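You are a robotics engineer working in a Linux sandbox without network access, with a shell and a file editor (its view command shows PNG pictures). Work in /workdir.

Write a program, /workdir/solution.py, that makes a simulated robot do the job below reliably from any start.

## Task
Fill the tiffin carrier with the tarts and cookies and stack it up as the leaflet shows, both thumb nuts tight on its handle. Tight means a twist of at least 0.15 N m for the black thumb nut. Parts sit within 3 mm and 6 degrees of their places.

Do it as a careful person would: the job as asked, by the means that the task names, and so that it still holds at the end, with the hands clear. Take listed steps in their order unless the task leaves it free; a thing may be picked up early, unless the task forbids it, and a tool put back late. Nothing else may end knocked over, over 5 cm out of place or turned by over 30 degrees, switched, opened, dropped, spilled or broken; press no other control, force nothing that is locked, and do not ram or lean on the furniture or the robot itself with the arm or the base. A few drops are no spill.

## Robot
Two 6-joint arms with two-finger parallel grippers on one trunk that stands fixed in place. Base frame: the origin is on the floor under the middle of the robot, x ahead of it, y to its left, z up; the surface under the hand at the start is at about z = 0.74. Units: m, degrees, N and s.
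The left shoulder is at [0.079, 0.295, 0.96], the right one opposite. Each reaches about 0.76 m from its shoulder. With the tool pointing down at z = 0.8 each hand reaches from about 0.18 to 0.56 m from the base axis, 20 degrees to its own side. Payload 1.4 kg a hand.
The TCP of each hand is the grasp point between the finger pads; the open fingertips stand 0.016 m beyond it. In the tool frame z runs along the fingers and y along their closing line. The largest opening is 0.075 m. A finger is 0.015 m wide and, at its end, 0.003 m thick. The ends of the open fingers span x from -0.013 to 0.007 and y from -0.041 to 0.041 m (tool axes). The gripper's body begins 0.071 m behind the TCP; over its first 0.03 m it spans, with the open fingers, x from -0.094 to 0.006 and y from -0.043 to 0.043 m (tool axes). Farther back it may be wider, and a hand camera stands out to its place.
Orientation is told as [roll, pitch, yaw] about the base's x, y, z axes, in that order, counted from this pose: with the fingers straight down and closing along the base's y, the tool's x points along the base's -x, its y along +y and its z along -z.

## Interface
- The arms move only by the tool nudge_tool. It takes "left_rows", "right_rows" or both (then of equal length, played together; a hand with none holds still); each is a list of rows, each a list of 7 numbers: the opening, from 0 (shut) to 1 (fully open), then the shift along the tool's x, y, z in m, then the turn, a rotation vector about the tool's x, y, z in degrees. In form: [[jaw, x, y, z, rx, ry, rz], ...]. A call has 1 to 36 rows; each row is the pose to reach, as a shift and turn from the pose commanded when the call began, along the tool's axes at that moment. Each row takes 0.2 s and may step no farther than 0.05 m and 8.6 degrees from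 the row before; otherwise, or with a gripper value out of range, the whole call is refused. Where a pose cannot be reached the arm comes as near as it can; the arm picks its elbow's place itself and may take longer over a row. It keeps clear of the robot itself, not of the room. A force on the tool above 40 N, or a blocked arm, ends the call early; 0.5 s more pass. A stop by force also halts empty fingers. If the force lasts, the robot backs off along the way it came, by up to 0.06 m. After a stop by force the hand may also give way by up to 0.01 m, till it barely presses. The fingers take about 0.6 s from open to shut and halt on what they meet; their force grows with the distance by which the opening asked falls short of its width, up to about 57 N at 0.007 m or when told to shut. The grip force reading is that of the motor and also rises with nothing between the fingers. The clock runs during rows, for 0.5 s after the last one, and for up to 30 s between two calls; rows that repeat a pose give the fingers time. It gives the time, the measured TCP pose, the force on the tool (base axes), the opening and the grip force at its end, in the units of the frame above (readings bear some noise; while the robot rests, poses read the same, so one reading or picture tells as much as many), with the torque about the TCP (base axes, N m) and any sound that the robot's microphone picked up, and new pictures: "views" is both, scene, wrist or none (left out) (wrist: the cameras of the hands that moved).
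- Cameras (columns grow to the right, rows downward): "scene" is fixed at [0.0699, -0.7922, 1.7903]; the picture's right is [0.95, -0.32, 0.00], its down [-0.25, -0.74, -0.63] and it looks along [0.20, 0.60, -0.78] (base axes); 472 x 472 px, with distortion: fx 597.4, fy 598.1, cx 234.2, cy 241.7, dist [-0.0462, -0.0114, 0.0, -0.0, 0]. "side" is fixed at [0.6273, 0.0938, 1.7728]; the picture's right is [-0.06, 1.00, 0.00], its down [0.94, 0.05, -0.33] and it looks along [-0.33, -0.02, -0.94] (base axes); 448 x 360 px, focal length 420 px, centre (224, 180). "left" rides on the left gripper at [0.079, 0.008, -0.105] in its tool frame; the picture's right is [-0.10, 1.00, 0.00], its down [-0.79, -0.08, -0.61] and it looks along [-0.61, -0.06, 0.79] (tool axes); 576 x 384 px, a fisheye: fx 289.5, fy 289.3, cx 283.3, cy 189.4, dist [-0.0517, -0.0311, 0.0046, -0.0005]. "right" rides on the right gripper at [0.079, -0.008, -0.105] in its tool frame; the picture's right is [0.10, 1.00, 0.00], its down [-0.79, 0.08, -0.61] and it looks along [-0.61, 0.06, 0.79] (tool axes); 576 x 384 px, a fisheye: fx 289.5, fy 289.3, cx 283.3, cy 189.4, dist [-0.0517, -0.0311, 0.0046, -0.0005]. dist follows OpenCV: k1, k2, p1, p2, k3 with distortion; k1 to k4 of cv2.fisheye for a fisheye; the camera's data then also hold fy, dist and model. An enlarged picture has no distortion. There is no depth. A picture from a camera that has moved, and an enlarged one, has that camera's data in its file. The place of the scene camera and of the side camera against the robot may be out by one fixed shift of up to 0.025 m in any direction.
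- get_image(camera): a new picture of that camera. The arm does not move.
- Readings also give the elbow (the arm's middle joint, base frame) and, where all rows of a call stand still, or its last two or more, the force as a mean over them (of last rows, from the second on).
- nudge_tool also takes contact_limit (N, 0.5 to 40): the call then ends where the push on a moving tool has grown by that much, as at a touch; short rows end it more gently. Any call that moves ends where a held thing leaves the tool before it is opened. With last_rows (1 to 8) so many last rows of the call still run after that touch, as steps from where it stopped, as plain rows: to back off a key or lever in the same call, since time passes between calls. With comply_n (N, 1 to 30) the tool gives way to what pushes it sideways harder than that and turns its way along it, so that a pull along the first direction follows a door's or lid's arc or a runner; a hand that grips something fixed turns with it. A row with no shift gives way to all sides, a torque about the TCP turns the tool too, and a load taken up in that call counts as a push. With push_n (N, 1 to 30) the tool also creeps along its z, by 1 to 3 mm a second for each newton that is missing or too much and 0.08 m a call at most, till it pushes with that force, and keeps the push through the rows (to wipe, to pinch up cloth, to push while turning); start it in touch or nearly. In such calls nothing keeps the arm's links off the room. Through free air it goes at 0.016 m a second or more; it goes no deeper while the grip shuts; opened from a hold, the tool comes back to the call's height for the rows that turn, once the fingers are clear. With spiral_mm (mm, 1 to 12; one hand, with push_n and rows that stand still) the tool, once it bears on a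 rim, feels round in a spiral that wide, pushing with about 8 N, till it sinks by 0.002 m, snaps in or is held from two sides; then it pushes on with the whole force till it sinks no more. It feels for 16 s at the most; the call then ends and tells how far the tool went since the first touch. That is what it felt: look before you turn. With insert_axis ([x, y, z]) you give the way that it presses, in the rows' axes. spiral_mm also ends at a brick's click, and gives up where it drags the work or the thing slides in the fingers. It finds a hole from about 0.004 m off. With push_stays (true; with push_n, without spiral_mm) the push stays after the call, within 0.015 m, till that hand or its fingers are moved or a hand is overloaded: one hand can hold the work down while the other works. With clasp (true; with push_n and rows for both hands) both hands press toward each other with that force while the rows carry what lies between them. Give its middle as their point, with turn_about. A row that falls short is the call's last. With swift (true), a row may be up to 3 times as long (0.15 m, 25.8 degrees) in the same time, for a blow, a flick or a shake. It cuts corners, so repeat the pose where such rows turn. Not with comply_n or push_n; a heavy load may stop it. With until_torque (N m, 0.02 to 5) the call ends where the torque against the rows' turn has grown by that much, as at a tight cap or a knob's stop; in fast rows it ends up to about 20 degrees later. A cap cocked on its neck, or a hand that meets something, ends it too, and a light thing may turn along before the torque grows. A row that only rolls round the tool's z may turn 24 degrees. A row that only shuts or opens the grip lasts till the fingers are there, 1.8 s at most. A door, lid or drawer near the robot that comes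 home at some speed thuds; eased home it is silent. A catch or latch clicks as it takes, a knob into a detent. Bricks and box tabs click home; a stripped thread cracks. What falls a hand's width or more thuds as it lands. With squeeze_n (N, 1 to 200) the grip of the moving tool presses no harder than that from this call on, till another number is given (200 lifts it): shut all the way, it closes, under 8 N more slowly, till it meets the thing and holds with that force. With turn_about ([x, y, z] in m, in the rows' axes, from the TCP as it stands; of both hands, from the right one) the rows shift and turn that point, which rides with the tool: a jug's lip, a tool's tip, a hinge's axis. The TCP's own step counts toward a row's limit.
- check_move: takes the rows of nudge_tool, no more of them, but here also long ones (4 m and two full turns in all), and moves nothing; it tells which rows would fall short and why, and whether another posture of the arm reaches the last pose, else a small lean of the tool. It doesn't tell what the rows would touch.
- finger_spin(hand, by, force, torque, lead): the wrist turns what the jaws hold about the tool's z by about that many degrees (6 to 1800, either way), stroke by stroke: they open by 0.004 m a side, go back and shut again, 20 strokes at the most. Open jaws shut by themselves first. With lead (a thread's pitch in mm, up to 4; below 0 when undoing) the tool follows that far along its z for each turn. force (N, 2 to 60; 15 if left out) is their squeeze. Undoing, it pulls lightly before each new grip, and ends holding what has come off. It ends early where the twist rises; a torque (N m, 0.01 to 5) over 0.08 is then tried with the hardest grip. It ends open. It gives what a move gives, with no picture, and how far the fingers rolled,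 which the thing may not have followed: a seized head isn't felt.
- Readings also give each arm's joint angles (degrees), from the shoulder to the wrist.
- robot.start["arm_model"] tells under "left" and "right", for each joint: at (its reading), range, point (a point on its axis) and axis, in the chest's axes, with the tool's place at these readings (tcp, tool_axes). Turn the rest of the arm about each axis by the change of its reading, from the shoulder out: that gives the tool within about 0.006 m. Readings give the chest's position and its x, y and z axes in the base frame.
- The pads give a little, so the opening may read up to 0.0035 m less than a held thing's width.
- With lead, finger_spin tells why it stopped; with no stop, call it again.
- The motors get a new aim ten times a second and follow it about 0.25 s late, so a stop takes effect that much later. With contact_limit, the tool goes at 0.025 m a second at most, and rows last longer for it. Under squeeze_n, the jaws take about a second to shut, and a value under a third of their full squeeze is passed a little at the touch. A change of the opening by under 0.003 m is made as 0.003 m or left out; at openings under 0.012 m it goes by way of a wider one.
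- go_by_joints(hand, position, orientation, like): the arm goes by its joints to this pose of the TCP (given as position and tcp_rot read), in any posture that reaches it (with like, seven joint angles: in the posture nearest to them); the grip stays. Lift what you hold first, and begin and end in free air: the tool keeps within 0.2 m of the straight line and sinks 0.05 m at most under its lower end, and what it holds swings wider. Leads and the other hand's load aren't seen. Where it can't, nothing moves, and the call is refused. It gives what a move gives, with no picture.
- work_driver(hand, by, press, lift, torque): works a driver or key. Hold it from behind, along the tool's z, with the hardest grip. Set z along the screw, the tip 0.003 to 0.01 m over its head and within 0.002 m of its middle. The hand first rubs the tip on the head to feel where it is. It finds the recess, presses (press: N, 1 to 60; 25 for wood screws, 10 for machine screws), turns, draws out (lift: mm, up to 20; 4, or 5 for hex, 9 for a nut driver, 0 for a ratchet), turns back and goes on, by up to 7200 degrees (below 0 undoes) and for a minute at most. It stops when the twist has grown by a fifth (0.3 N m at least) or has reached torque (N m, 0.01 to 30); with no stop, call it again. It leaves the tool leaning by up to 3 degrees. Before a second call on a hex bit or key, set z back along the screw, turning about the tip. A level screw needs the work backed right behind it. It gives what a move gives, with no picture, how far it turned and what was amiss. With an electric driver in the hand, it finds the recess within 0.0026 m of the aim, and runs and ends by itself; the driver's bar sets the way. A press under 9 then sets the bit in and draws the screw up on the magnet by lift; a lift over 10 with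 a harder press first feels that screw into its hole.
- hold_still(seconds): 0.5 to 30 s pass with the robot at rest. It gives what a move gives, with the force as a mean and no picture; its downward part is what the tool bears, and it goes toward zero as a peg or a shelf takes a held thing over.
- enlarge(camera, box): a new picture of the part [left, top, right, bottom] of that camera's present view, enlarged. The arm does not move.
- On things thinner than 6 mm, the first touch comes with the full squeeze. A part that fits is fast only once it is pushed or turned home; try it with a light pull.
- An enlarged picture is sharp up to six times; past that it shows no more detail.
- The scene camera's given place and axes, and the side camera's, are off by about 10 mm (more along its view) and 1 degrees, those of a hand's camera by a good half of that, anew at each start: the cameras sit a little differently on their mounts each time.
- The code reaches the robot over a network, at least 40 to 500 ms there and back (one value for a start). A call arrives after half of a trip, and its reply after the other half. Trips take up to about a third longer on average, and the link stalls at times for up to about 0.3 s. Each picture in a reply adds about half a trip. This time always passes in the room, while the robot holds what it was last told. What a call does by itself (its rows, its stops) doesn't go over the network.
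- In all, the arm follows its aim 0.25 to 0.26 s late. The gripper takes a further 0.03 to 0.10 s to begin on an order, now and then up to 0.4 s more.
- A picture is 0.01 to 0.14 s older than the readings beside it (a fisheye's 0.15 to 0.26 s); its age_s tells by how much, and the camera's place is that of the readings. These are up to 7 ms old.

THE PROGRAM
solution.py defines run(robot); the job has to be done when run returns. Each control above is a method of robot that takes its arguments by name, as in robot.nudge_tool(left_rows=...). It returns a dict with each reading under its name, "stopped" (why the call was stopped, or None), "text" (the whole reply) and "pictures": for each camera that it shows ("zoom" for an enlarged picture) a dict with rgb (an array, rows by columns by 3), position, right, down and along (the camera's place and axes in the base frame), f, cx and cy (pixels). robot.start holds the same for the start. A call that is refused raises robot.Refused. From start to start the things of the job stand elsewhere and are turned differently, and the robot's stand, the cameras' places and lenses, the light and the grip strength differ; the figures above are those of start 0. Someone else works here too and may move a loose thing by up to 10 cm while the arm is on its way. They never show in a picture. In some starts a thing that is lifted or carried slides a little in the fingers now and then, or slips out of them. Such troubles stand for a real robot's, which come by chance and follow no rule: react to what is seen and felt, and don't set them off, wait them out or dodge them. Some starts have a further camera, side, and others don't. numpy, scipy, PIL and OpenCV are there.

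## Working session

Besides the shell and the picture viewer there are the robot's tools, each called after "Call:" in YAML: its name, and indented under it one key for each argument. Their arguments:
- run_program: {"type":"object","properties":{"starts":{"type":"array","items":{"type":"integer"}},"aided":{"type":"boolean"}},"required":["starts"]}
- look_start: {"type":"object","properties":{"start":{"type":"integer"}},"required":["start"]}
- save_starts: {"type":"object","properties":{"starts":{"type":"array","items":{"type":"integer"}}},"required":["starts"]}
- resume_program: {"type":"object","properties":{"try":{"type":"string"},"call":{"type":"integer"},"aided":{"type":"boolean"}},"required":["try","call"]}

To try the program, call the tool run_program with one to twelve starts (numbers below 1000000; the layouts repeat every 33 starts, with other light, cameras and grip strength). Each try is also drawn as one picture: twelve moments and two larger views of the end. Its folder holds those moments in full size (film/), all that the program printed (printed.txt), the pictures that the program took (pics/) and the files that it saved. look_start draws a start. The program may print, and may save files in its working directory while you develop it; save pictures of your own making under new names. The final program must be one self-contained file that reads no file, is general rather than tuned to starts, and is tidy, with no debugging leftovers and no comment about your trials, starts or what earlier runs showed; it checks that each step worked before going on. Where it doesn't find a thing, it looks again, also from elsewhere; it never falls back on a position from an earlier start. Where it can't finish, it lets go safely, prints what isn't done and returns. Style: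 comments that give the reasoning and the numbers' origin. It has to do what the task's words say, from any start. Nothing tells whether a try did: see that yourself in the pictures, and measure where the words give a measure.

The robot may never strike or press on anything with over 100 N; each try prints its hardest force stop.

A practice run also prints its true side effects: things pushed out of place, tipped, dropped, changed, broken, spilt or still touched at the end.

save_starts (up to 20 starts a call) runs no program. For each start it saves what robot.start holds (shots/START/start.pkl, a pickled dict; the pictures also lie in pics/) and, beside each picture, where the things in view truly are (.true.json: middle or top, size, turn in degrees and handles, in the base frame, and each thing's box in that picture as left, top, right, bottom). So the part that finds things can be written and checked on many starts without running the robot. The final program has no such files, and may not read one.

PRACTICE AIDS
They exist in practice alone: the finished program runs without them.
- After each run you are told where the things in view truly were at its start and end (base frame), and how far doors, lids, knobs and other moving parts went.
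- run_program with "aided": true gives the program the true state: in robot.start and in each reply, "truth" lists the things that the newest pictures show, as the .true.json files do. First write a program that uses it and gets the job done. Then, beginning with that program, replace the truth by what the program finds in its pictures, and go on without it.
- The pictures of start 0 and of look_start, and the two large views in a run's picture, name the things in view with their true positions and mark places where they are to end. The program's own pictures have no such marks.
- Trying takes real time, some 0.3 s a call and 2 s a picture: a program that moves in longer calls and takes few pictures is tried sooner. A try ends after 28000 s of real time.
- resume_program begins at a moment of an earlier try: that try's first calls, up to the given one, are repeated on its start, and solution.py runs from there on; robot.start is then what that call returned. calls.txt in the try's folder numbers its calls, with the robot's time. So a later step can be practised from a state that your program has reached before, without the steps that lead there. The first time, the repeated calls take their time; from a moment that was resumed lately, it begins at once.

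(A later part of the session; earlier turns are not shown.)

```bash
cd /workdir && cat src/c_view.py src/d_arm.py
```

```text
# ---------------------------------------------------------------------------------------------
# Pictures, and fitting shapes to their edges.
# ---------------------------------------------------------------------------------------------
def reported_camera(picture):
    T = shift(*picture["position"])
    axes = np.array([picture["right"], picture["down"], picture["along"]], float).T
    T[:3, :3] = Rotation.from_matrix(axes).as_matrix()
    return T


class View:
    """A picture of a hand's camera (plain fisheye or enlarged) with the camera's pose T."""

    def __init__(self, picture, T):
        self.rgb, self.T = np.asarray(picture["rgb"]), T
        self.f = np.array([picture["f"], picture.get("fy", picture["f"])])
        self.centre = np.array([picture["cx"], picture["cy"]]) - 0.5  # pixel middles at whole numbers
        self.dist = picture["dist"] if picture.get("model") == "fisheye" else None
        self.size = np.array(self.rgb.shape[1::-1])
        # On a log scale an edge is as strong in shade as in light.
        self.log = np.log(self.rgb.astype(np.float32) + 14)
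        self.blocked = np.zeros(self.rgb.shape[:2], np.uint8)
        self.edge_maps = {}

    @property
    def eye(self):
        return self.T[:3, 3]

    def bend(self, angle):
        t, k = np.minimum(angle, 1.35) ** 2, self.dist
        return 1 + t * (k[0] + t * (k[1] + t * (k[2] + t * k[3])))

    def project(self, points):
        v = (np.asarray(points) - self.eye) @ self.T[:3, :3]
        if self.dist is None:
            return v[..., :2] / np.maximum(v[..., 2:], 1e-4) * self.f + self.centre
        out = np.hypot(v[..., :1], v[..., 1:2]) + 1e-12
        angle = np.arctan2(out, v[..., 2:])
        return v[..., :2] / out * angle * self.bend(angle) * self.f + self.centre

    def rays(self, pixels):
        x = (np.asarray(pixels, float) - self.centre) / self.f
        if self.dist is None:
            v = unit(np.concatenate([x, np.ones_like(x[..., :1])], -1))
        else:
            angle = out = norm(x)[..., None] + 1e-12
            for _ in range(15):
                angle = out / self.bend(angle)
            v = np.concatenate([x / out * np.sin(angle), np.cos(angle)], -1)
        return v @ self.T[:3, :3].T

    def on_level(self, pixels, z):
        way = self.rays(pixels)
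        return self.eye + way * (z - self.eye[2]) / np.minimum(way[..., 2:], -1e-3)

    def shows(self, points, margin=3):
        """Which points are inside the picture and not behind the hand."""
        u = self.project(points)
        ok = ((u > margin) & (u < self.size - 1 - margin)).all(-1)
        ok &= unit(np.asarray(points) - self.eye) @ self.T[:3, 2] > 0.5  # the lens's rim is smeared
        u = np.where(ok[..., None], u, 0).astype(int)
        return ok & (self.blocked[u[..., 1], u[..., 0]] == 0)

    def block(self, corners, grow=2):
        """Mark a convex thing as hiding what is behind it."""
        t = np.linspace(0, 0.5, 3)[:, None, None, None]
        P = (corners[:, None] * t + corners[None] * (1 - t)).reshape(-1, 3)
        outline = cv2.convexHull(np.clip(self.project(P), -4000, 4000).astype(np.int32))
        cv2.fillConvexPoly(self.blocked, outline, 1)
        cv2.polylines(self.blocked, [outline], True, 1, 2 * grow + 1)

    def sample(self, image, pixels):
        u = np.asarray(pixels, np.float32).reshape(len(pixels), -1, 2)
        out = cv2.remap(image, u[..., 0], u[..., 1], cv2.INTER_LINEAR, borderMode=cv2.BORDER_REPLICATE)
        return out.reshape(pixels.shape[:-1] + image.shape[2:])

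    def pixel_motion(self, points):
        """How each point's pixel moves per metre along x, y and z: N x 2 x 3."""
        u = self.project(points)
        return np.stack([(self.project(points + d) - u) / 1e-5 for d in np.eye(3) * 1e-5], -1)

    def edge_map(self, blur):
        """For 8 directions across an edge, how clearly (0 to 1) each pixel lies on such an edge."""
        blur = round(max(1.0, blur) * 2) / 2
        if blur not in self.edge_maps:
            smooth = cv2.GaussianBlur(self.log, (0, 0), blur)
            gx, gy = (cv2.Sobel(smooth, -1, *d) * (blur * 2.5 / 8) for d in ((1, 0), (0, 1)))
            xx, xy, yy = (gx * gx).sum(2), (gx * gy).sum(2), (gy * gy).sum(2)
            maps = []
            for a in np.arange(8) * np.pi / 8:
                c, s = math.cos(a), math.sin(a)
                across = np.maximum(xx * c * c + 2 * xy * c * s + yy * s * s, 0)
                along = np.maximum(xx + yy - across, 0)
                step = np.maximum(np.sqrt(across) - np.sqrt(along), 0)
                maps.append(step / (step + 0.12))
            self.edge_maps[blur] = np.array(maps, np.float32)
        return self.edge_maps[blur]

    def find_edges(self, pixels, normals, reach):
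        """From each pixel, the distance along its normal to the likeliest edge, and how clear that is."""
        step = np.maximum(reach / 10, 0.5)[:, None]
        k = np.arange(-12, 13)
        tangents = normals[:, ::-1] * [1, -1]
        line_ = pixels[:, None] + (k * step)[..., None] * normals[:, None]
        profile = np.mean([self.sample(self.log, line_ + o * tangents[:, None]) for o in (-2, -1, 0, 1, 2)], 0)
        rise = norm(profile[:, 2:] - profile[:, :-2])
        inner = rise[:, 1:-1]
        clear = inner / (inner + 0.08) * ((inner > rise[:, :-2]) & (inner >= rise[:, 2:]))
        best = (clear * np.exp(-2 * (k[2:-2] * step / reach[:, None]) ** 2)).argmax(1)
        rows = np.arange(len(pixels))
        a, b, c = rise[rows, best], rise[rows, best + 1], rise[rows, best + 2]
        between = np.clip(0.5 * (a - c) / np.minimum(a - 2 * b + c, -1e-6), -0.5, 0.5)
        return (k[2:-2][best] + between) * step[:, 0], np.clip(clear[rows, best] * 1.5 - 0.3, 0, 1)


class Thing:
    def __init__(self, name, kind, T, shape=None):
        self.name, self.kind, self.T = name, kind, T
        self.shape = shape or SHAPES[kind]
        self.doubt = 0.0  # how unlike its name it looked from afar
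        self.small = kind in ("pastry", "nut")
        self.examined = not self.small  # whether its name and its way up are known

    def at(self, T):
        return Thing(self.name, self.kind, T, self.shape)

    @property
    def middle(self):
        return apply(self.T, self.shape.middle)

    def balls(self):
        return moved_balls(self.T, self.shape.balls)

    def corners(self, grow=0.0):
        return apply(self.T, grid(*zip(self.shape.low - grow, self.shape.high + grow)))

    def outline(self, view, others=(), spacing=3.0):
        """The edge points that the view shows, with their directions, in the thing's own frame."""
        eye = apply(inv(self.T), view.eye)
        X, along = self.shape.edges(eye)
        world = apply(self.T, X)
        keep = np.flatnonzero(view.shows(world))
        if len(keep):
            walked = np.cumsum(np.r_[0, np.minimum(norm(np.diff(view.project(world[keep]), axis=0)), spacing)])
            keep = keep[np.unique(walked // (spacing * 0.999), return_index=True)[1]]
            keep = keep[~self.shape.hides(X[keep], eye)]
        for other in others:
            keep = keep[~other.shape.hides(apply(inv(other.T), world[keep]), apply(inv(other.T), view.eye))]
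        return X[keep], along[keep]

    def outlines(self, views, others=()):
        found = [(view, self.outline(view, others)) for view in views]
        return [(view, outline) for view, outline in found if len(outline[0]) >= 4]


def project_outline(view, T, outline, pivot):
    """Pixels, normals, pixels per metre, and the pixels' motion (N x 2 x 6) as the thing moves about pivot."""
    X = apply(T, outline[0])
    motion = view.pixel_motion(X)
    tangents = unit(np.einsum("nij,nj->ni", motion, outline[1] @ T[:3, :3].T))
    normals = tangents[:, ::-1] * [-1, 1]
    turning = np.cross((X - pivot)[:, None], motion) * math.radians(1)
    scale = norm(np.einsum("nij,ni->nj", motion, normals))
    return view.project(X), normals, scale, np.concatenate([motion, turning], -1)


def edge_equations(view, T, outline, pivot, reach):
    """Weighted equations A d = b that pull an outline onto the edges within reach, and each point's support."""
    pixels, normals, scale, motion = project_outline(view, T, outline, pivot)
    reach_px = np.maximum(reach * scale, 1.5)
    offset, clear = view.find_edges(pixels, normals, reach_px)
    noise = 0.5 + 0.25 * MM * scale  # half a pixel, and a quarter mm for the shapes' sizes
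    weight = np.sqrt(clear / (1 + (offset / (0.4 * reach_px)) ** 2)) / noise
    support = clear * np.exp(-0.5 * (offset / noise) ** 2)
    return np.einsum("ni,nij->nj", normals, motion) * weight[:, None], offset * weight, support


def search(T, outlines, pivot, steps, blur, keep=3):
    """Of the candidate moves (rows of six) about pivot, the few that put the outlines best on edges, with their scores."""
    total, count = np.zeros(len(steps), np.float32), 0
    for view, outline in outlines:
        few = slice(None, None, 1 + len(outline[0]) // 260)
        pixels, normals, scale, motion = project_outline(view, T, (outline[0][few], outline[1][few]), pivot)
        maps = view.edge_map(blur * np.median(scale))
        direction = np.round(np.arctan2(normals[:, 1], normals[:, 0]) * 8 / np.pi).astype(int) % 8
        for i in range(0, len(steps), 4000):
            u = (steps[i:i + 4000] @ motion.reshape(-1, 6).T).reshape(-1, len(pixels), 2) + pixels + 0.5
            u = np.clip(u, 0, view.size - 1).astype(np.int32)
            total[i:i + 4000] += maps[direction, u[..., 1], u[..., 0]].sum(1)
        count += len(pixels)
    best = []
    size = np.r_[1, 1, 1, [math.radians(0.05)] * 3]  # a degree moves a point 50 mm out by 0.9 mm
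    while len(best) < keep and total.max() > 0:
        best.append((steps[total.argmax()], total.max() / count))
        total[norm((steps - best[-1][0]) * size) < 4 * blur] = 0
    return best


def moved(T, pivot, d):
    """T after the move d about the point pivot."""
    return shift(*(pivot + d[:3])) @ turn(*d[3:]) @ shift(*-pivot) @ T


def refine(T, outlines, prior, spread, middle, reaches):
    """Pull a pose onto the edges; prior and spread say where it is expected and how surely."""
    support = np.zeros(1)
    for reach in reaches:
        pivot = apply(T, middle)
        parts = [edge_equations(view, T, outline, pivot, reach * MM) for view, outline in outlines]
        A, b, support = (np.concatenate(p) for p in zip(*parts))
        back = gap(T @ shift(*middle), prior @ shift(*middle))
        # Neighbouring points err alike, so four of them count as one.
        d = np.linalg.solve(A.T @ A / 4 + np.diag(1 / spread ** 2), A.T @ b / 4 + back / spread ** 2)
        T = moved(T, pivot, d)
    return T, float(support.mean())


def fit(thing, views, spread, others=(), steps=None, blur=0.7 * MM):
    """The thing's pose in these views and the share (0 to 1) of its outline that edges bear out.

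    spread holds the expected errors of thing.T (three shifts, three turns); steps are the moves to try first.
    """
    spread, middle = np.array(spread, float), thing.shape.middle
    seen = thing.outlines(views, others)
    if sum(len(o[0]) for _, o in seen) < 16:
        return thing.T, 0.0
    starts = [np.zeros(6)] + ([] if steps is None else [d for d, _ in search(thing.T, seen, thing.middle, steps, blur)])
    tries = [refine(moved(thing.T, thing.middle, d), seen, thing.T, spread, middle, (2, 1.4, 1)) for d in starts]
    T = max(tries, key=lambda t: t[1])[0]
    seen = thing.at(T).outlines(views, others)
    if not seen:
        return thing.T, 0.0
    return refine(T, seen, thing.T, spread, middle, (1.4, 1, 0.7, 0.7))


def steps_around(view, point, across, deep, step, yaw=0.0, yaw_step=1.5):
    """Candidate moves: fine across the line of sight, coarse along it, and turns about the vertical."""
    sight = unit(point - view.eye)
    right = unit(np.cross(sight, view.T[:3, 1]))
    g = grid(span(across, step), span(across, step), span(deep, 3 * step), span(yaw, yaw_step))
    return np.c_[g[:, :3] @ np.array([right, np.cross(sight, right), sight]), np.zeros((len(g), 2)), g[:, 3]]


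# ---------------------------------------------------------------------------------------------
# The arms.
# ---------------------------------------------------------------------------------------------
JOINTS = [0, 1, 3, 4, 5, 6]  # the third of the seven readings is no joint on this arm
BENT_ELBOW = 28.0  # the elbow reads 14 degrees when straight; near that it is slow to answer
FRICTION = np.array([0.2, 0.3, 0.22, 0.22, 0.22, 0.22])  # degrees that each joint trails its aim by, as read
# A sway of the aims that dies away leaves each joint in the middle of that band; with these signs the
# joints' sways mostly cancel at the fingers.
SHAKE = np.outer([0.5, -0.5, 0.4, -0.35, 0.3, -0.25, 0.2, -0.1, 0], [1, 1, -1, 1, 1, 1])


class Kinematics:
    """A waist, three parallel pitch joints, a wrist swing and a roll; the last two axes meet."""

    def __init__(self, model, chest):
        self.at = np.array(model["at"], float)[JOINTS]
        self.limits = np.array(model["range"], float)[JOINTS]
        self.limits[2, 0] = BENT_ELBOW
        self.points = points = np.array(model["point"], float)[JOINTS] + chest
        self.axes = unit(np.array(model["axis"], float)[JOINTS])
        self.home = shift(*(np.array(model["tcp"]) + chest))
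        self.home[:3, :3] = Rotation.from_matrix(np.array(model["tool_axes"]).T).as_matrix()
        self.waist = points[0]
        wrist = points[5] + self.axes[5] * ((points[4] - points[5]) @ self.axes[5])
        self.wrist = apply(inv(self.home), wrist)
        out = np.cross(self.axes[1], UP)
        shoulder, elbow, bend, end = (complex((p - self.waist) @ out, p[2]) for p in (*points[1:4], wrist))
        self.shoulder, self.links = shoulder, (abs(elbow - shoulder), abs(bend - elbow), abs(end - bend))
        self.signs = np.sign([self.axes[0, 2], -1, 1, 1, self.axes[4] @ out, -self.axes[5, 2]])
        self.zero = np.zeros(6)
        self.zero = self.solve(self.home) - self.at

    def forward(self, angles):
        T = np.eye(4)
        for point, axis, angle in zip(self.points, self.axes, angles - self.at):
            joint = turn(*axis * angle)
            joint[:3, 3] = point - joint[:3, :3] @ point
            T = T @ joint
        return T @ self.home

    def solve(self, T):
        """The joint angles, elbow up, for one tool pose or many; out of reach the arm is straight."""
        x, y, fingers = T[..., :3, 0], T[..., :3, 1], T[..., :3, 2]
        wrist = T[..., :3, :3] @ self.wrist + T[..., :3, 3]
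        level = (wrist - self.waist) * [1, 1, 0]
        out = unit(level)
        left = np.cross(UP, out)
        swing_axis = unit(np.cross(fingers, left))
        pitch = np.arctan2(fingers[..., 2], dot(fingers, out))  # the last link points the way the fingers do
        upper, fore, last = self.links
        reach = norm(level) + 1j * wrist[..., 2] - last * np.exp(1j * pitch) - self.shoulder
        elbow = np.arccos(np.clip((abs(reach) ** 2 - upper ** 2 - fore ** 2) / (2 * upper * fore), -1, 1))
        rise = np.angle(reach) + np.arctan2(fore * np.sin(elbow), upper + fore * np.cos(elbow))
        angles = [np.arctan2(out[..., 1], out[..., 0]), rise, elbow, rise - elbow - pitch,
                  np.arcsin(dot(fingers, left)), np.arctan2(dot(y, swing_axis), -dot(x, swing_axis))]
        return np.degrees(np.stack(angles, -1)) * self.signs - self.zero


class Arm:
    """One arm with its gripper and its camera. Its poses are true ones, as far as it is calibrated."""

    def __init__(self, robot, side):
        self.robot, self.side = robot, side
        self.kin = Kinematics(robot.start["arm_model"][side], np.array(robot.start["chest position"]))
        self.load = self.held = self.grasp = None  # the part in the hand, its pose in the tool frame, and how it was taken
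        self.take(robot.start)
        self.opening = OPEN
        self.lead = np.zeros(6)  # how far each joint's aim is ahead of the joint
        self.lens = View(robot.start["pictures"][side], np.eye(4))
        self.mount = self.told_mount = inv(self.read) @ reported_camera(robot.start["pictures"][side])
        self.set_errors(np.zeros(9))

    def set_errors(self, errors):
        """Six errors of the joints' readings, and the error of the tool's place in the start posture."""
        self.errors = errors
        self.offset = shift(*(errors[6:] + pos(self.kin.home) - pos(self.kin.forward(self.kin.at + errors[:6]))))

    def find_mount(self, pictures):
        """The camera sits up to a centimetre off its told place; the fingers' outline in its pictures tells how."""
        sides = [FINGER_CORNERS * [1, s, 1] + [0, s * self.width / 2, 0] for s in SIDES]
        lines = [line(corners[a], corners[b]) for corners in sides for a, b in FINGER_EDGES]
        outline = tuple(np.concatenate(part) for part in zip(*lines))
        seen = [(View(picture, self.told_mount), outline) for picture in pictures]
        eye, still = pos(self.told_mount), np.eye(4)
        steps = steps_around(seen[0][0], TIP, 15 * MM, 15 * MM, MM)
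        spread = np.array([5 * MM] * 3 + [0.35] * 3)
        tries = [refine(shift(*d[:3]), seen, still, spread, eye, (2, 2, 1.4, 1, 1, 0.7, 0.7))
                 for d, _ in search(still, seen, eye, steps, 0.7 * MM)]
        self.mount = inv(max(tries, key=lambda t: t[1])[0]) @ self.told_mount

    def take(self, reply):
        self.read = shift(*reply[self.side + "_position"]) @ TOOL_DOWN
        self.read[:3, :3] = Rotation.from_euler("xyz", reply[self.side + "_tcp_rot"], degrees=True).as_matrix() @ self.read[:3, :3]
        self.angles = self.kin.solve(self.read)
        self.width = reply[self.side + "_grip_width"]
        self.reply = reply
        if self.load:
            self.load.T = self.T @ self.held

    def pose_at(self, angles):
        return self.offset @ self.kin.forward(angles + self.errors[:6])

    def angles_for(self, T):
        return self.kin.solve(inv(self.offset) @ T) - self.errors[:6]

    @property
    def T(self):
        return self.pose_at(self.angles)

    def margin(self, T):
        """Degrees that the joints have to spare at T (one pose or many)."""
        angles = self.angles_for(T)
        return np.minimum(angles - self.kin.limits[:, 0], self.kin.limits[:, 1] - angles).min(-1)

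    def within_reach(self, T):
        """T, moved toward or away from the waist just as far as the arm needs."""
        out = unit((pos(T) - self.kin.waist) * [1, 1, 0])
        poses = np.array([shift(*out * d) @ T for d in sorted(span(0.15, 0.005), key=abs)])
        return poses[np.argmax(self.margin(poses) > 0)]

    def call(self, name, **arguments):
        reply = getattr(self.robot, name)(**arguments)
        self.take(reply)
        return reply

    def play(self, steps, **options):
        """Play rows, given as poses relative to the tool; tells whether they ran to their end."""
        rows = [[self.opening / OPEN, *pos(S), *Rotation.from_matrix(S[:3, :3]).as_rotvec(degrees=True)] for S in steps]
        reply = self.call("nudge_tool", **{self.side + "_rows": np.round(rows, 6).tolist()}, **options)
        if self.load and "left the tool" in (reply["stopped"] or ""):
            raise Lost("the %s slipped in the fingers" % self.load.name)
        return not reply["stopped"]

    def follow(self, path, pace=0.03, rest=1, shake=False, **options):
        """Go through the poses at up to pace (m) a row, setting out and arriving gently.

        Rows are reckoned from the measured pose, so whatever the soft joints fell short by is made up.
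        """
        path = [self.T, *path]
        gaps = [gap(a, b) for a, b in zip(path, path[1:])]
        rows = np.cumsum([0] + [max(norm(d[:3]) / pace, norm(d[3:]) / 7, 1e-6) for d in gaps])
        count = math.ceil(rows[-1] + min(2.4, 2 * rows[-1]))
        strides = [min(1, 0.3 * (k + 1), 0.3 * (count - k)) for k in range(count)]
        angles = self.angles
        push = np.clip(abs(self.angles_for(path[-1]) - angles) / FRICTION - 1, 0, 1)  # small moves would overshoot
        aims = [self.kin.forward(angles + self.lead)]
        for at in np.cumsum(strides) / sum(strides) * rows[-1]:
            i = min(np.searchsorted(rows, at) - 1, len(gaps) - 1)
            before, angles = angles, self.angles_for(nudged(path[i], gaps[i] * (at - rows[i]) / (rows[i + 1] - rows[i])))
            # A joint that turns back stays put until its aim has crossed the band of its friction.
            self.lead = np.clip(self.lead + push * (angles - before), -FRICTION, FRICTION)
            aims.append(self.kin.forward(angles + self.lead))
        if shake:
            aims += [self.kin.forward(angles + sway) for sway in SHAKE]
        aims += aims[-1:] * rest
        done = all(self.play([inv(aims[i]) @ T for T in aims[i + 1:i + 37]], **options) for i in range(0, len(aims) - 1, 36))
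        self.lead = np.zeros(6) if shake else np.clip(self.lead + angles - self.angles, -FRICTION, FRICTION)
        return done

    def settle(self, T, within=0.5 * MM, tries=4):
        """Close the last millimetres to T, which friction and sag leave."""
        for _ in range(tries):
            d = gap(self.T @ shift(*TIP), T @ shift(*TIP))
            if norm(d[:3]) < within and norm(d[3:]) < 0.5:
                break
            self.follow([T], rest=0, shake=True)

    def play_poses(self, start, poses, **options):
        """Move the aim as from start through the poses; unlike follow, this keeps up any push that is on."""
        aims = [self.kin.forward(angles) for angles in self.angles_for(np.array([start, *poses]))]
        return self.play([inv(aims[0]) @ T for T in aims[1:]], **options)

    def grip(self, opening, rows=3, **options):
        self.opening = opening
        self.play([np.eye(4)] * rows, **options)

    def picture(self):
        return self.robot.get_image(camera=self.side)["pictures"][self.side]

    def look(self, around=None):
        """A view from this hand's camera; enlarged to the points around, if given."""
        if around is None:
            return self.view_of(self.picture(), self.width)
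        self.lens.T = self.T @ self.mount
        u = np.clip(self.lens.project(around), 0, self.lens.size - 1)
        middle, half = (u.min(0) + u.max(0)) / 2, max(np.ptp(u, axis=0).max() / 2, 40)
        box = np.r_[np.maximum(middle - half, 0), np.minimum(middle + half, self.lens.size)]
        return self.view_of(self.robot.enlarge(camera=self.side, box=box.astype(int).tolist())["pictures"]["zoom"], self.width)

    def view_of(self, picture, opening):
        angles = self.kin.solve(reported_camera(picture) @ inv(self.told_mount))
        T = self.pose_at(angles)
        view = View(picture, T @ self.mount)
        view.arm, view.angles = self, angles
        for piece in Gripper.at(opening).seen:
            view.block(apply(T, piece))
        return view
```

```bash
cd /workdir && cat src/e_grasp.py src/g_room.py src/h_plan.py
```

```text
# ---------------------------------------------------------------------------------------------
# Grasps, and how well an arm can make them.
# ---------------------------------------------------------------------------------------------
class Grasp:
    """The tool's pose in a part's frame, with the pads' point depth (mm) behind the tips at point (mm)."""

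    def __init__(self, point, yaw, tilt, depth, width, spare, roll=0.0, cost=0.0):
        self.T = tool(np.array(point) * MM, yaw, tilt, roll) @ shift(z=depth * MM - TIP[2])
        self.width, self.opening = width * MM, min(OPEN, (width + spare) * MM)
        self.parting = (width + spare / 2) * MM  # enough to let go
        self.cost = cost


def righting(z, width):
    """Grasps from every side, for a small part that lies on its side or on its head."""
    return [Grasp((0, 0, z), 0, tilt, depth, width, 12, cost=cost)
            for tilt in range(-180, 180, 5) if abs(tilt - 15) > 35 for depth, cost in ((5.5, 1), (3.5, 2.5))]


TILTS = (0, 10, 20, 30, 40, 47)  # at 50 degrees the camera is down on the table
GRASPS = {
    # The bare base is light enough to be carried by the top of a rod.
    "base": [Grasp((ROD_X / MM, 0, 105), yaw, tilt, 5, 6, 22, cost=abs(abs(yaw) - 90) / 45)
             for yaw in (-135, -110, -90, -70, 70, 90, 110, 135, 180) for tilt in TILTS],
    # A tier is pinched by a divider, clear of the crossing one, with the tips' lower corner 1 mm over the floor.
    "tier": [Grasp(turn(z=yaw)[:3, :3] @ [along, 0, 5 + 5.5 * math.sin(math.radians(tilt))], yaw, tilt, 0, 3, 16)
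             for yaw in (0, 90) for tilt in TILTS for along in (-15, 19) if along < 0 or tilt >= 20],
    "lid": [Grasp((0, 0, 19.5), yaw, tilt, 7, 19.6, 16) for yaw in range(0, 180, 15) for tilt in TILTS],
    "handle": [Grasp((0, 0, 47), 90, tilt, 10, 57.6, 16) for tilt in TILTS]
              + [Grasp((0, 0, 49.5), 0, tilt, 8, 18, 16, cost=0.5) for tilt in TILTS],
    "nut": [Grasp((0, 0, 12), 0, tilt, 6, 23.7, 14) for tilt in TILTS] + righting(11.5, 23.7),
    # A pastry is held by the rim of its cup. The cup's wall leans by 8 degrees, so the hand may, too.
    "pastry": [Grasp((0, 0, 13.4), 0, tilt, 5.5, 29.4, 12, roll, cost=abs(roll) / 20)
               for tilt in (-20, -10, *TILTS) for roll in (-8, 0, 8)] + righting(12, 29.4),
}
# A pastry keeps a dent from about 7 N on, and the squeeze overshoots by up to 4 N at the touch. 200 N lifts the limit.
SQUEEZE = {"pastry": 1, "nut": 30}
ROUND = np.array([turn(z=yaw) for yaw in range(0, 360, 15)])
SYMMETRIES = {kind: ROUND if kind in ("nut", "pastry") else ROUND[::12] for kind in SHAPES}
SLIMMEST = tool([0, 0, 0], 0, 20)[2, :3]  # the tool's direction along which the fingers taper evenly


def near_balls(balls, point, reach=0.27):
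    return balls[(norm(balls[:, :3] - point) < reach) & (balls[:, 2] + balls[:, 3] > point[2] - 0.03)]


def in_sight(eye, point, balls):
    """Whether nothing taller than a tier stands between the eye and a small part at point."""
    balls = balls[balls[:, 2] > point[2] + 0.025]
    way = point - eye
    along = np.clip((balls[:, :3] - eye) @ way / (way @ way), 0, 1)
    return (norm(balls[:, :3] - eye - along[:, None] * way) > balls[:, 3] + along * 0.012).all()


def best_pose(arm, poses, opening, balls, lift, extra=0.0, watched=None):
    """The cost and the index of the cheapest of these tool poses; the cost grows as room and reach run out."""
    hand = Gripper.at(opening)
    above = hand.lowest(poses) > TABLE
    if not above.any():
        return np.inf, None
    angles, margin = arm.angles_for(poses), np.minimum(arm.margin(poses), arm.margin(raised(poses, lift)))
    costs = extra + (np.maximum(16 - margin, 0) / 12) ** 2 + ((angles[:, 4] - 90) / 45) ** 2 + (angles[:, 5] / 130) ** 2
    costs += 2 * (1 - poses[:, 2, :3] @ SLIMMEST) + 0.4 * np.minimum(abs(angles - arm.angles).max(1) / 40, 1)
    costs[(margin < 0) | ~above] = np.inf
    best = np.inf, None
    for i in np.argsort(costs):
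        if costs[i] >= best[0]:
            break
        room = hand.clearance(poses[i], balls)
        cost = costs[i] + (max(7 * MM - room, 0) / (2.5 * MM)) ** 2
        if watched is not None and cost < best[0]:
            cost += 6 * sum(not in_sight(pos(raised(poses[i], h) @ arm.mount), watched, balls) for h in (lift, lift / 3))
        if room > -MM and cost < best[0]:
            best = cost, i
    return best


# ---------------------------------------------------------------------------------------------
# What stands where, and the ways through it.
# ---------------------------------------------------------------------------------------------
# The robot's own body, as check_move keeps clear of it: a beam that ends at x = 0.165 and z = 0.85, and a
# column under each shoulder.
BODY = np.concatenate([np.c_[centres, np.full(len(centres), radius)] for centres, radius in (
    (grid([0.155], span(0.55, 0.012), np.arange(0.75, 0.845, 0.015)), 0.01),
    (grid(np.arange(0.03, 0.15, 0.02), span(0.56, 0.02), [0.835]), 0.015),
    (grid([0.06], [-0.3, 0.3], np.arange(0.85, 1.06, 0.03)), 0.055))])
# Where the left hand looks from (point, yaw, tilt); the right one mirrors it. Together they show each
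# place within reach at least twice, over the height of the finished carrier, from postures of all kinds.
LOOKOUTS = (((0.24, 0.28, 0.96), 0, 0), ((0.25, 0.07, 0.96), -10, 0), ((0.40, 0.10, 0.96), 30, 5), ((0.48, 0.08, 1.0), -40, 25),
            ((0.40, 0.35, 0.96), -60, 0), ((0.48, 0.28, 1.02), 0, 20), ((0.48, 0.36, 0.96), 55, 15))
REST = (0.2, 0.47, 0.97), 50, 0
LARGE = (*TIERS, "lid", "handle")
KINDS = {name: "tier" if name in TIERS else name for name in LARGE}
# Where each part's underside comes to lie, above the base's.
LEVELS = {name: z * MM for name, z in zip((*LARGE, "nut"), (8, 38, 68, 97.6, 105.3, 111.1))}
SURE = 0.2  # a small part's doubt stays under this unless it lies oddly


class Room:
    def __init__(self, robot):
        self.arms = [Arm(robot, side) for side in ("left", "right")]
        self.carrier = None  # the base with all that is stacked on it
        self.stacked = []  # the names of those parts
        self.filling = []  # the poses, in the carrier's frame, of the pastries in the open tier
        self.loose = []
        self.mirages = []  # places where a small part seemed to be, and a close look showed none
        self.clutter, self.board, self.bare = np.zeros((0, 4)), None, None

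    def other(self, arm):
        return self.arms[1 - self.arms.index(arm)]

    def things(self, but=None):
        filling = [Thing("filling", "pastry", self.carrier.T @ T) for T in self.filling]
        return [t for t in (self.carrier, *self.loose, *filling) if t and t is not but]

    def balls(self, but=None):
        return np.concatenate([BODY, self.clutter] + [t.balls() for t in self.things(but)])

    def neighbours(self, thing):
        """The things that may hide a piece of this one."""
        return [t for t in self.things(thing) if norm(t.middle - thing.middle) < t.shape.radius + thing.shape.radius + 0.06]

    def in_carrier(self, thing):
        return thing is not self.carrier and norm((thing.middle - pos(self.carrier.T))[:2]) < 50 * MM

    def floor_under(self, thing):
        if self.in_carrier(thing) and self.stacked and self.stacked[-1] in TIERS:
            return self.carrier.T[2, 3] + LEVELS[self.stacked[-1]] + TIER_FLOOR
        return TABLE + BOARD_HEIGHT * self.board[cell_of(thing.middle)]

    @staticmethod
    def own_pose(arm, point, yaw, tilt):
        side = 1 if arm.side == "left" else -1
        return tool(np.multiply(point, [1, side, 1]), yaw * side, tilt)

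    def route(self, arm, goal, opening):
        """Go to goal: straight up, across by the joints at the least height that is clear, and straight down."""
        start, load, balls = arm.T, arm.load, self.balls(arm.load)
        hands = {Gripper.at(arm.width), Gripper.at(arm.width if load else opening)}

        def clear(T):
            if any(hand.lowest(T) < TABLE + 0.02 or hand.clearance(T, near_balls(balls, pos(T))) < 0.012 for hand in hands):
                return False
            if not load:
                return True
            there = load.at(T @ arm.held)
            under, own = balls[norm(balls[:, :2] - there.middle[:2]) < load.shape.radius + 0.015], there.balls()
            return (under[:, 2] + under[:, 3]).max(initial=TABLE) + 0.012 < (own[:, 2] - own[:, 3]).min()

        for height in np.arange(min(start[2, 3], goal[2, 3]), 1.1, 0.015):
            up, down = ([arm.within_reach(raised(T, h)) for h in np.arange(0, max(height - T[2, 3], 0) + 0.01, 0.015)]
                        for T in (start, goal))
            a, b = arm.angles_for(up[-1]), arm.angles_for(down[-1])
            across = [arm.pose_at(angles) for angles in np.linspace(a, b, 2 + int(abs(b - a).max() / 2.5))]
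            if all(map(clear, across)):
                break
        else:
            raise Failed("there is no clear way for the %s hand" % arm.side)
        up, arrived = up[1:], True
        if up and opening > arm.opening + 0.008:  # spread the fingers only up there
            up, arrived = [], arm.follow(up, rest=0)
        arm.opening = opening
        if not (arrived and arm.follow(up + across[1:] + down[-2:0:-1] + [goal], rest=0, shake=True)):
            raise Failed("the %s hand was stopped on its way: %s" % (arm.side, arm.reply["stopped"]))

    def go(self, arm, goal, opening=None):
        """Go to goal with the other hand out of the way, and have the fingers at this opening there."""
        self.park(self.other(arm))
        d, opening = gap(arm.T, goal), opening or arm.opening
        if norm(d[:3]) < 0.012 and norm(d[3:]) < 10:
            arm.opening = opening
            arm.follow([goal], rest=0, shake=True)
        else:
            self.route(arm, goal, opening)

    def park(self, arm):
        rest = self.own_pose(arm, *REST)
        if norm(pos(rest) - pos(arm.T)) > 0.03:
            self.route(arm, rest, arm.opening)

    def tour(self, sway):
        """A picture from each lookout; sway shifts them all, for another look."""
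        pictures = []
        for arm in self.arms:
            for point, yaw, tilt in LOOKOUTS:
                self.go(arm, arm.within_reach(self.own_pose(arm, np.add(point, [0, 0.04 * sway, 0]), yaw + 20 * sway, tilt)), OPEN)
                pictures.append((arm, arm.picture()))
        return pictures

    def first_survey(self):
        """Calibrate the cameras and the arms, and find everything."""
        pictures = []
        for sway in (0, 1, -1):
            pictures += self.tour(sway)
            for arm in self.arms:
                arm.find_mount([picture for owner, picture in pictures if owner is arm])
                arm.set_errors(np.zeros(9))
            views = [arm.view_of(picture, OPEN) for arm, picture in pictures]
            align_views(self.arms, views)
            found = find_things(views, ("base", *LARGE))
            if sum(not t.small for t in found) == 6:
                break
        sure = [t for t in found if t.doubt < SURE]
        if not any(t.name == "base" for t in sure):
            raise Failed("the carrier's base is not to be seen")
        adjust(self.arms, views, sure)
        self.carrier = next(t for t in found if t.name == "base")
        self.clutter, self.board, self.bare = find_clutter(views, sure)
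        self.take_stock([t for t in found if t is not self.carrier])

    def survey(self, sway):
        """Find again all that stands on the table."""
        views = [arm.view_of(picture, OPEN) for arm, picture in self.tour(sway)]
        top = LEVELS[(*LARGE, "nut")[min(len(self.stacked), 3)]]
        for carrier in find_again(self.carrier, top, views):
            self.carrier.T = min(carrier.T @ SYMMETRIES["base"], key=lambda T: norm(gap(T, self.carrier.T)[3:]))
        self.take_stock(find_things(views, [name for name in LARGE if name not in self.stacked], [self.carrier]))

    def take_stock(self, found):
        self.loose = found
        for thing in found:
            if thing.small:
                thing.T = flat([*pos(thing.T)[:2], self.floor_under(thing)])
                thing.doubt += any(norm(thing.middle[:2] - xy) < 0.01 for xy in self.mirages)


# ---------------------------------------------------------------------------------------------
# Choosing the arm, the grasp and, where one move will not do, a place on the table in between.
# ---------------------------------------------------------------------------------------------
HOVER, CLOSE = 45 * MM, 14 * MM  # the heights over a grasp from which the part is looked at
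MIDDLE = np.array([0.41, 0.0])  # here both hands reach well from many sides
# A small part let go at up to 24 degrees falls upright. One that stood on its head is laid on its side first.
LEANS = {0: 0, 12: 0.7, 24: 3, 82: 25, 88: 26, 94: 28, 100: 34}
# The places of the pastries: in the middle of each of a tier's four compartments, 31.5 mm from its axis.
COMPARTMENTS = [shift(a * 22.3 * MM, b * 22.3 * MM, TIER_FLOOR) for a in SIDES for b in SIDES]


class Move:
    """An arm takes a part that stands at the pose start and sets it at end."""

    def __init__(self, cost=np.inf, arm=None, grasp=None, start=None, end=None):
        self.cost, self.arm, self.grasp, self.start, self.end = cost, arm, grasp, start, end


class Planner(Room):
    def opening_for(self, thing, grasp):
        return grasp.parting if thing.small and self.in_carrier(thing) else grasp.opening

    def takes(self, thing, T):
        """All the ways to take the thing at pose T, the cheapest first."""
        middle, starts, moves = thing.at(T).middle, T @ SYMMETRIES[thing.kind], []
        balls = self.balls(thing)
        balls = near_balls(balls, pos(T)) if thing.small else balls
        for arm in self.arms:
            for grasp in GRASPS[thing.kind]:
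                opening = self.opening_for(thing.at(T), grasp)
                cost, i = best_pose(arm, starts @ grasp.T, opening, balls, HOVER, grasp.cost, middle if thing.small else None)
                if i is not None:
                    moves.append(Move(cost, arm, grasp, starts[i]))
        return sorted(moves, key=lambda move: move.cost)

    def best_move(self, thing, takes, ends, rise, extra=0.0):
        """The cheapest move to one of the poses ends, to which the thing comes down from rise above."""
        balls, best = near_balls(self.balls(thing), pos(ends[0]), 0.33), Move()
        for take in takes:
            if take.cost >= best.cost:
                break
            cost, i = best_pose(take.arm, ends @ take.grasp.T, take.grasp.parting, balls, rise, extra)
            if take.cost + cost < best.cost:
                best = Move(take.cost + cost, take.arm, take.grasp, take.start, ends[i])
        return best

    def free_places(self, thing, yaws, count):
        """Rows of cost and pose for places on the bare table with room for the thing, the nearest to the middle first."""
        free = self.bare & ~footprint([t for t in self.things(thing) if not self.in_carrier(t)], 0)
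        room = cv2.distanceTransform(free.astype(np.uint8), cv2.DIST_L2, 5) * CELL
        spots, rows = GROUND[::4, ::4][room[::4, ::4] > 0.03], []
        for yaw, cost in yaws.items():
            balls = moved_balls(turn(z=yaw), thing.shape.balls[::3])
            spare = (room[cell_of(spots[:, None] + balls[:, :2])] - balls[:, 3]).min(1)
            costs = cost + (norm(spots - MIDDLE) / 0.08) ** 2 + (np.maximum(0.035 - spare, 0) / 0.015) ** 2
            rows += [(c, flat([*xy, TABLE], yaw)) for c, xy in zip(costs[spare > 0.012], spots[spare > 0.012])]
        chosen = []
        for cost, T in sorted(rows, key=lambda row: row[0]):
            if len(chosen) < count and all(norm(gap(T, other) * [25, 25, 0, 0, 0, 0.04]) > 1 for _, other in chosen):
                chosen.append((cost, T))
        return chosen

    def move_aside(self, thing, takes, ends=None, rise=0.0):
        """The best move to the table, costed with the move from there to one of the poses ends, if these are given."""
        poses, extra, best = SYMMETRIES[thing.kind], 0.0, Move()
        if thing.small:
            leaning = [resting(thing.at(turn(y=s * a) @ shift(*-thing.shape.middle)), 0).T for a in LEANS for s in SIDES]
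            poses, extra = np.concatenate([ROUND @ T for T in leaning]), np.repeat(list(LEANS.values()), 2 * len(ROUND))
        yaws = dict.fromkeys([0] if thing.small else range(0, 180, 30), 0.0)
        for cost, place in self.free_places(thing, yaws, 8):
            move = self.best_move(thing, takes, place @ poses, HOVER, extra)
            if move.cost < best.cost:
                move.cost += 0.1 * cost
                if ends is not None:
                    move.cost += self.best_move(thing, self.takes(thing, place), ends, rise).cost
                best = min(best, move, key=lambda m: m.cost)
        return best

    def viewpoints(self, point):
        """Arms and poses from which to look steeply down on a point: the best, then others from other sides."""
        # The point is to lie midway between the fingertips and the picture's far edge, 18 degrees off the fingers' way.
        sight = turn(y=-18)[:3, 2]
        poses = np.concatenate([shift(*point) @ ROUND @ tool([0, 0, 0], 0, tilt) @ shift(*-(CAMERA + distance * sight))
                                for distance in (0.17, 0.21, 0.25) for tilt in (-10, *TILTS)])
        balls, eyes = near_balls(self.balls(), point, 0.4), poses[:, :3, :3] @ CAMERA + poses[:, :3, 3] - point
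        extra = 8 * (1 - unit(eyes)[:, 2]) + 10 * norm(eyes)
        while True:
            (_, i), arm = min(((best_pose(arm, poses, OPEN, balls, 0.0, extra, point), arm) for arm in self.arms), key=lambda o: o[0][0])
            if i is None:
                return
            yield arm, poses[i]
            extra[poses[:, :3, 1] @ poses[i, :3, 1] > 0.7] = np.inf
```

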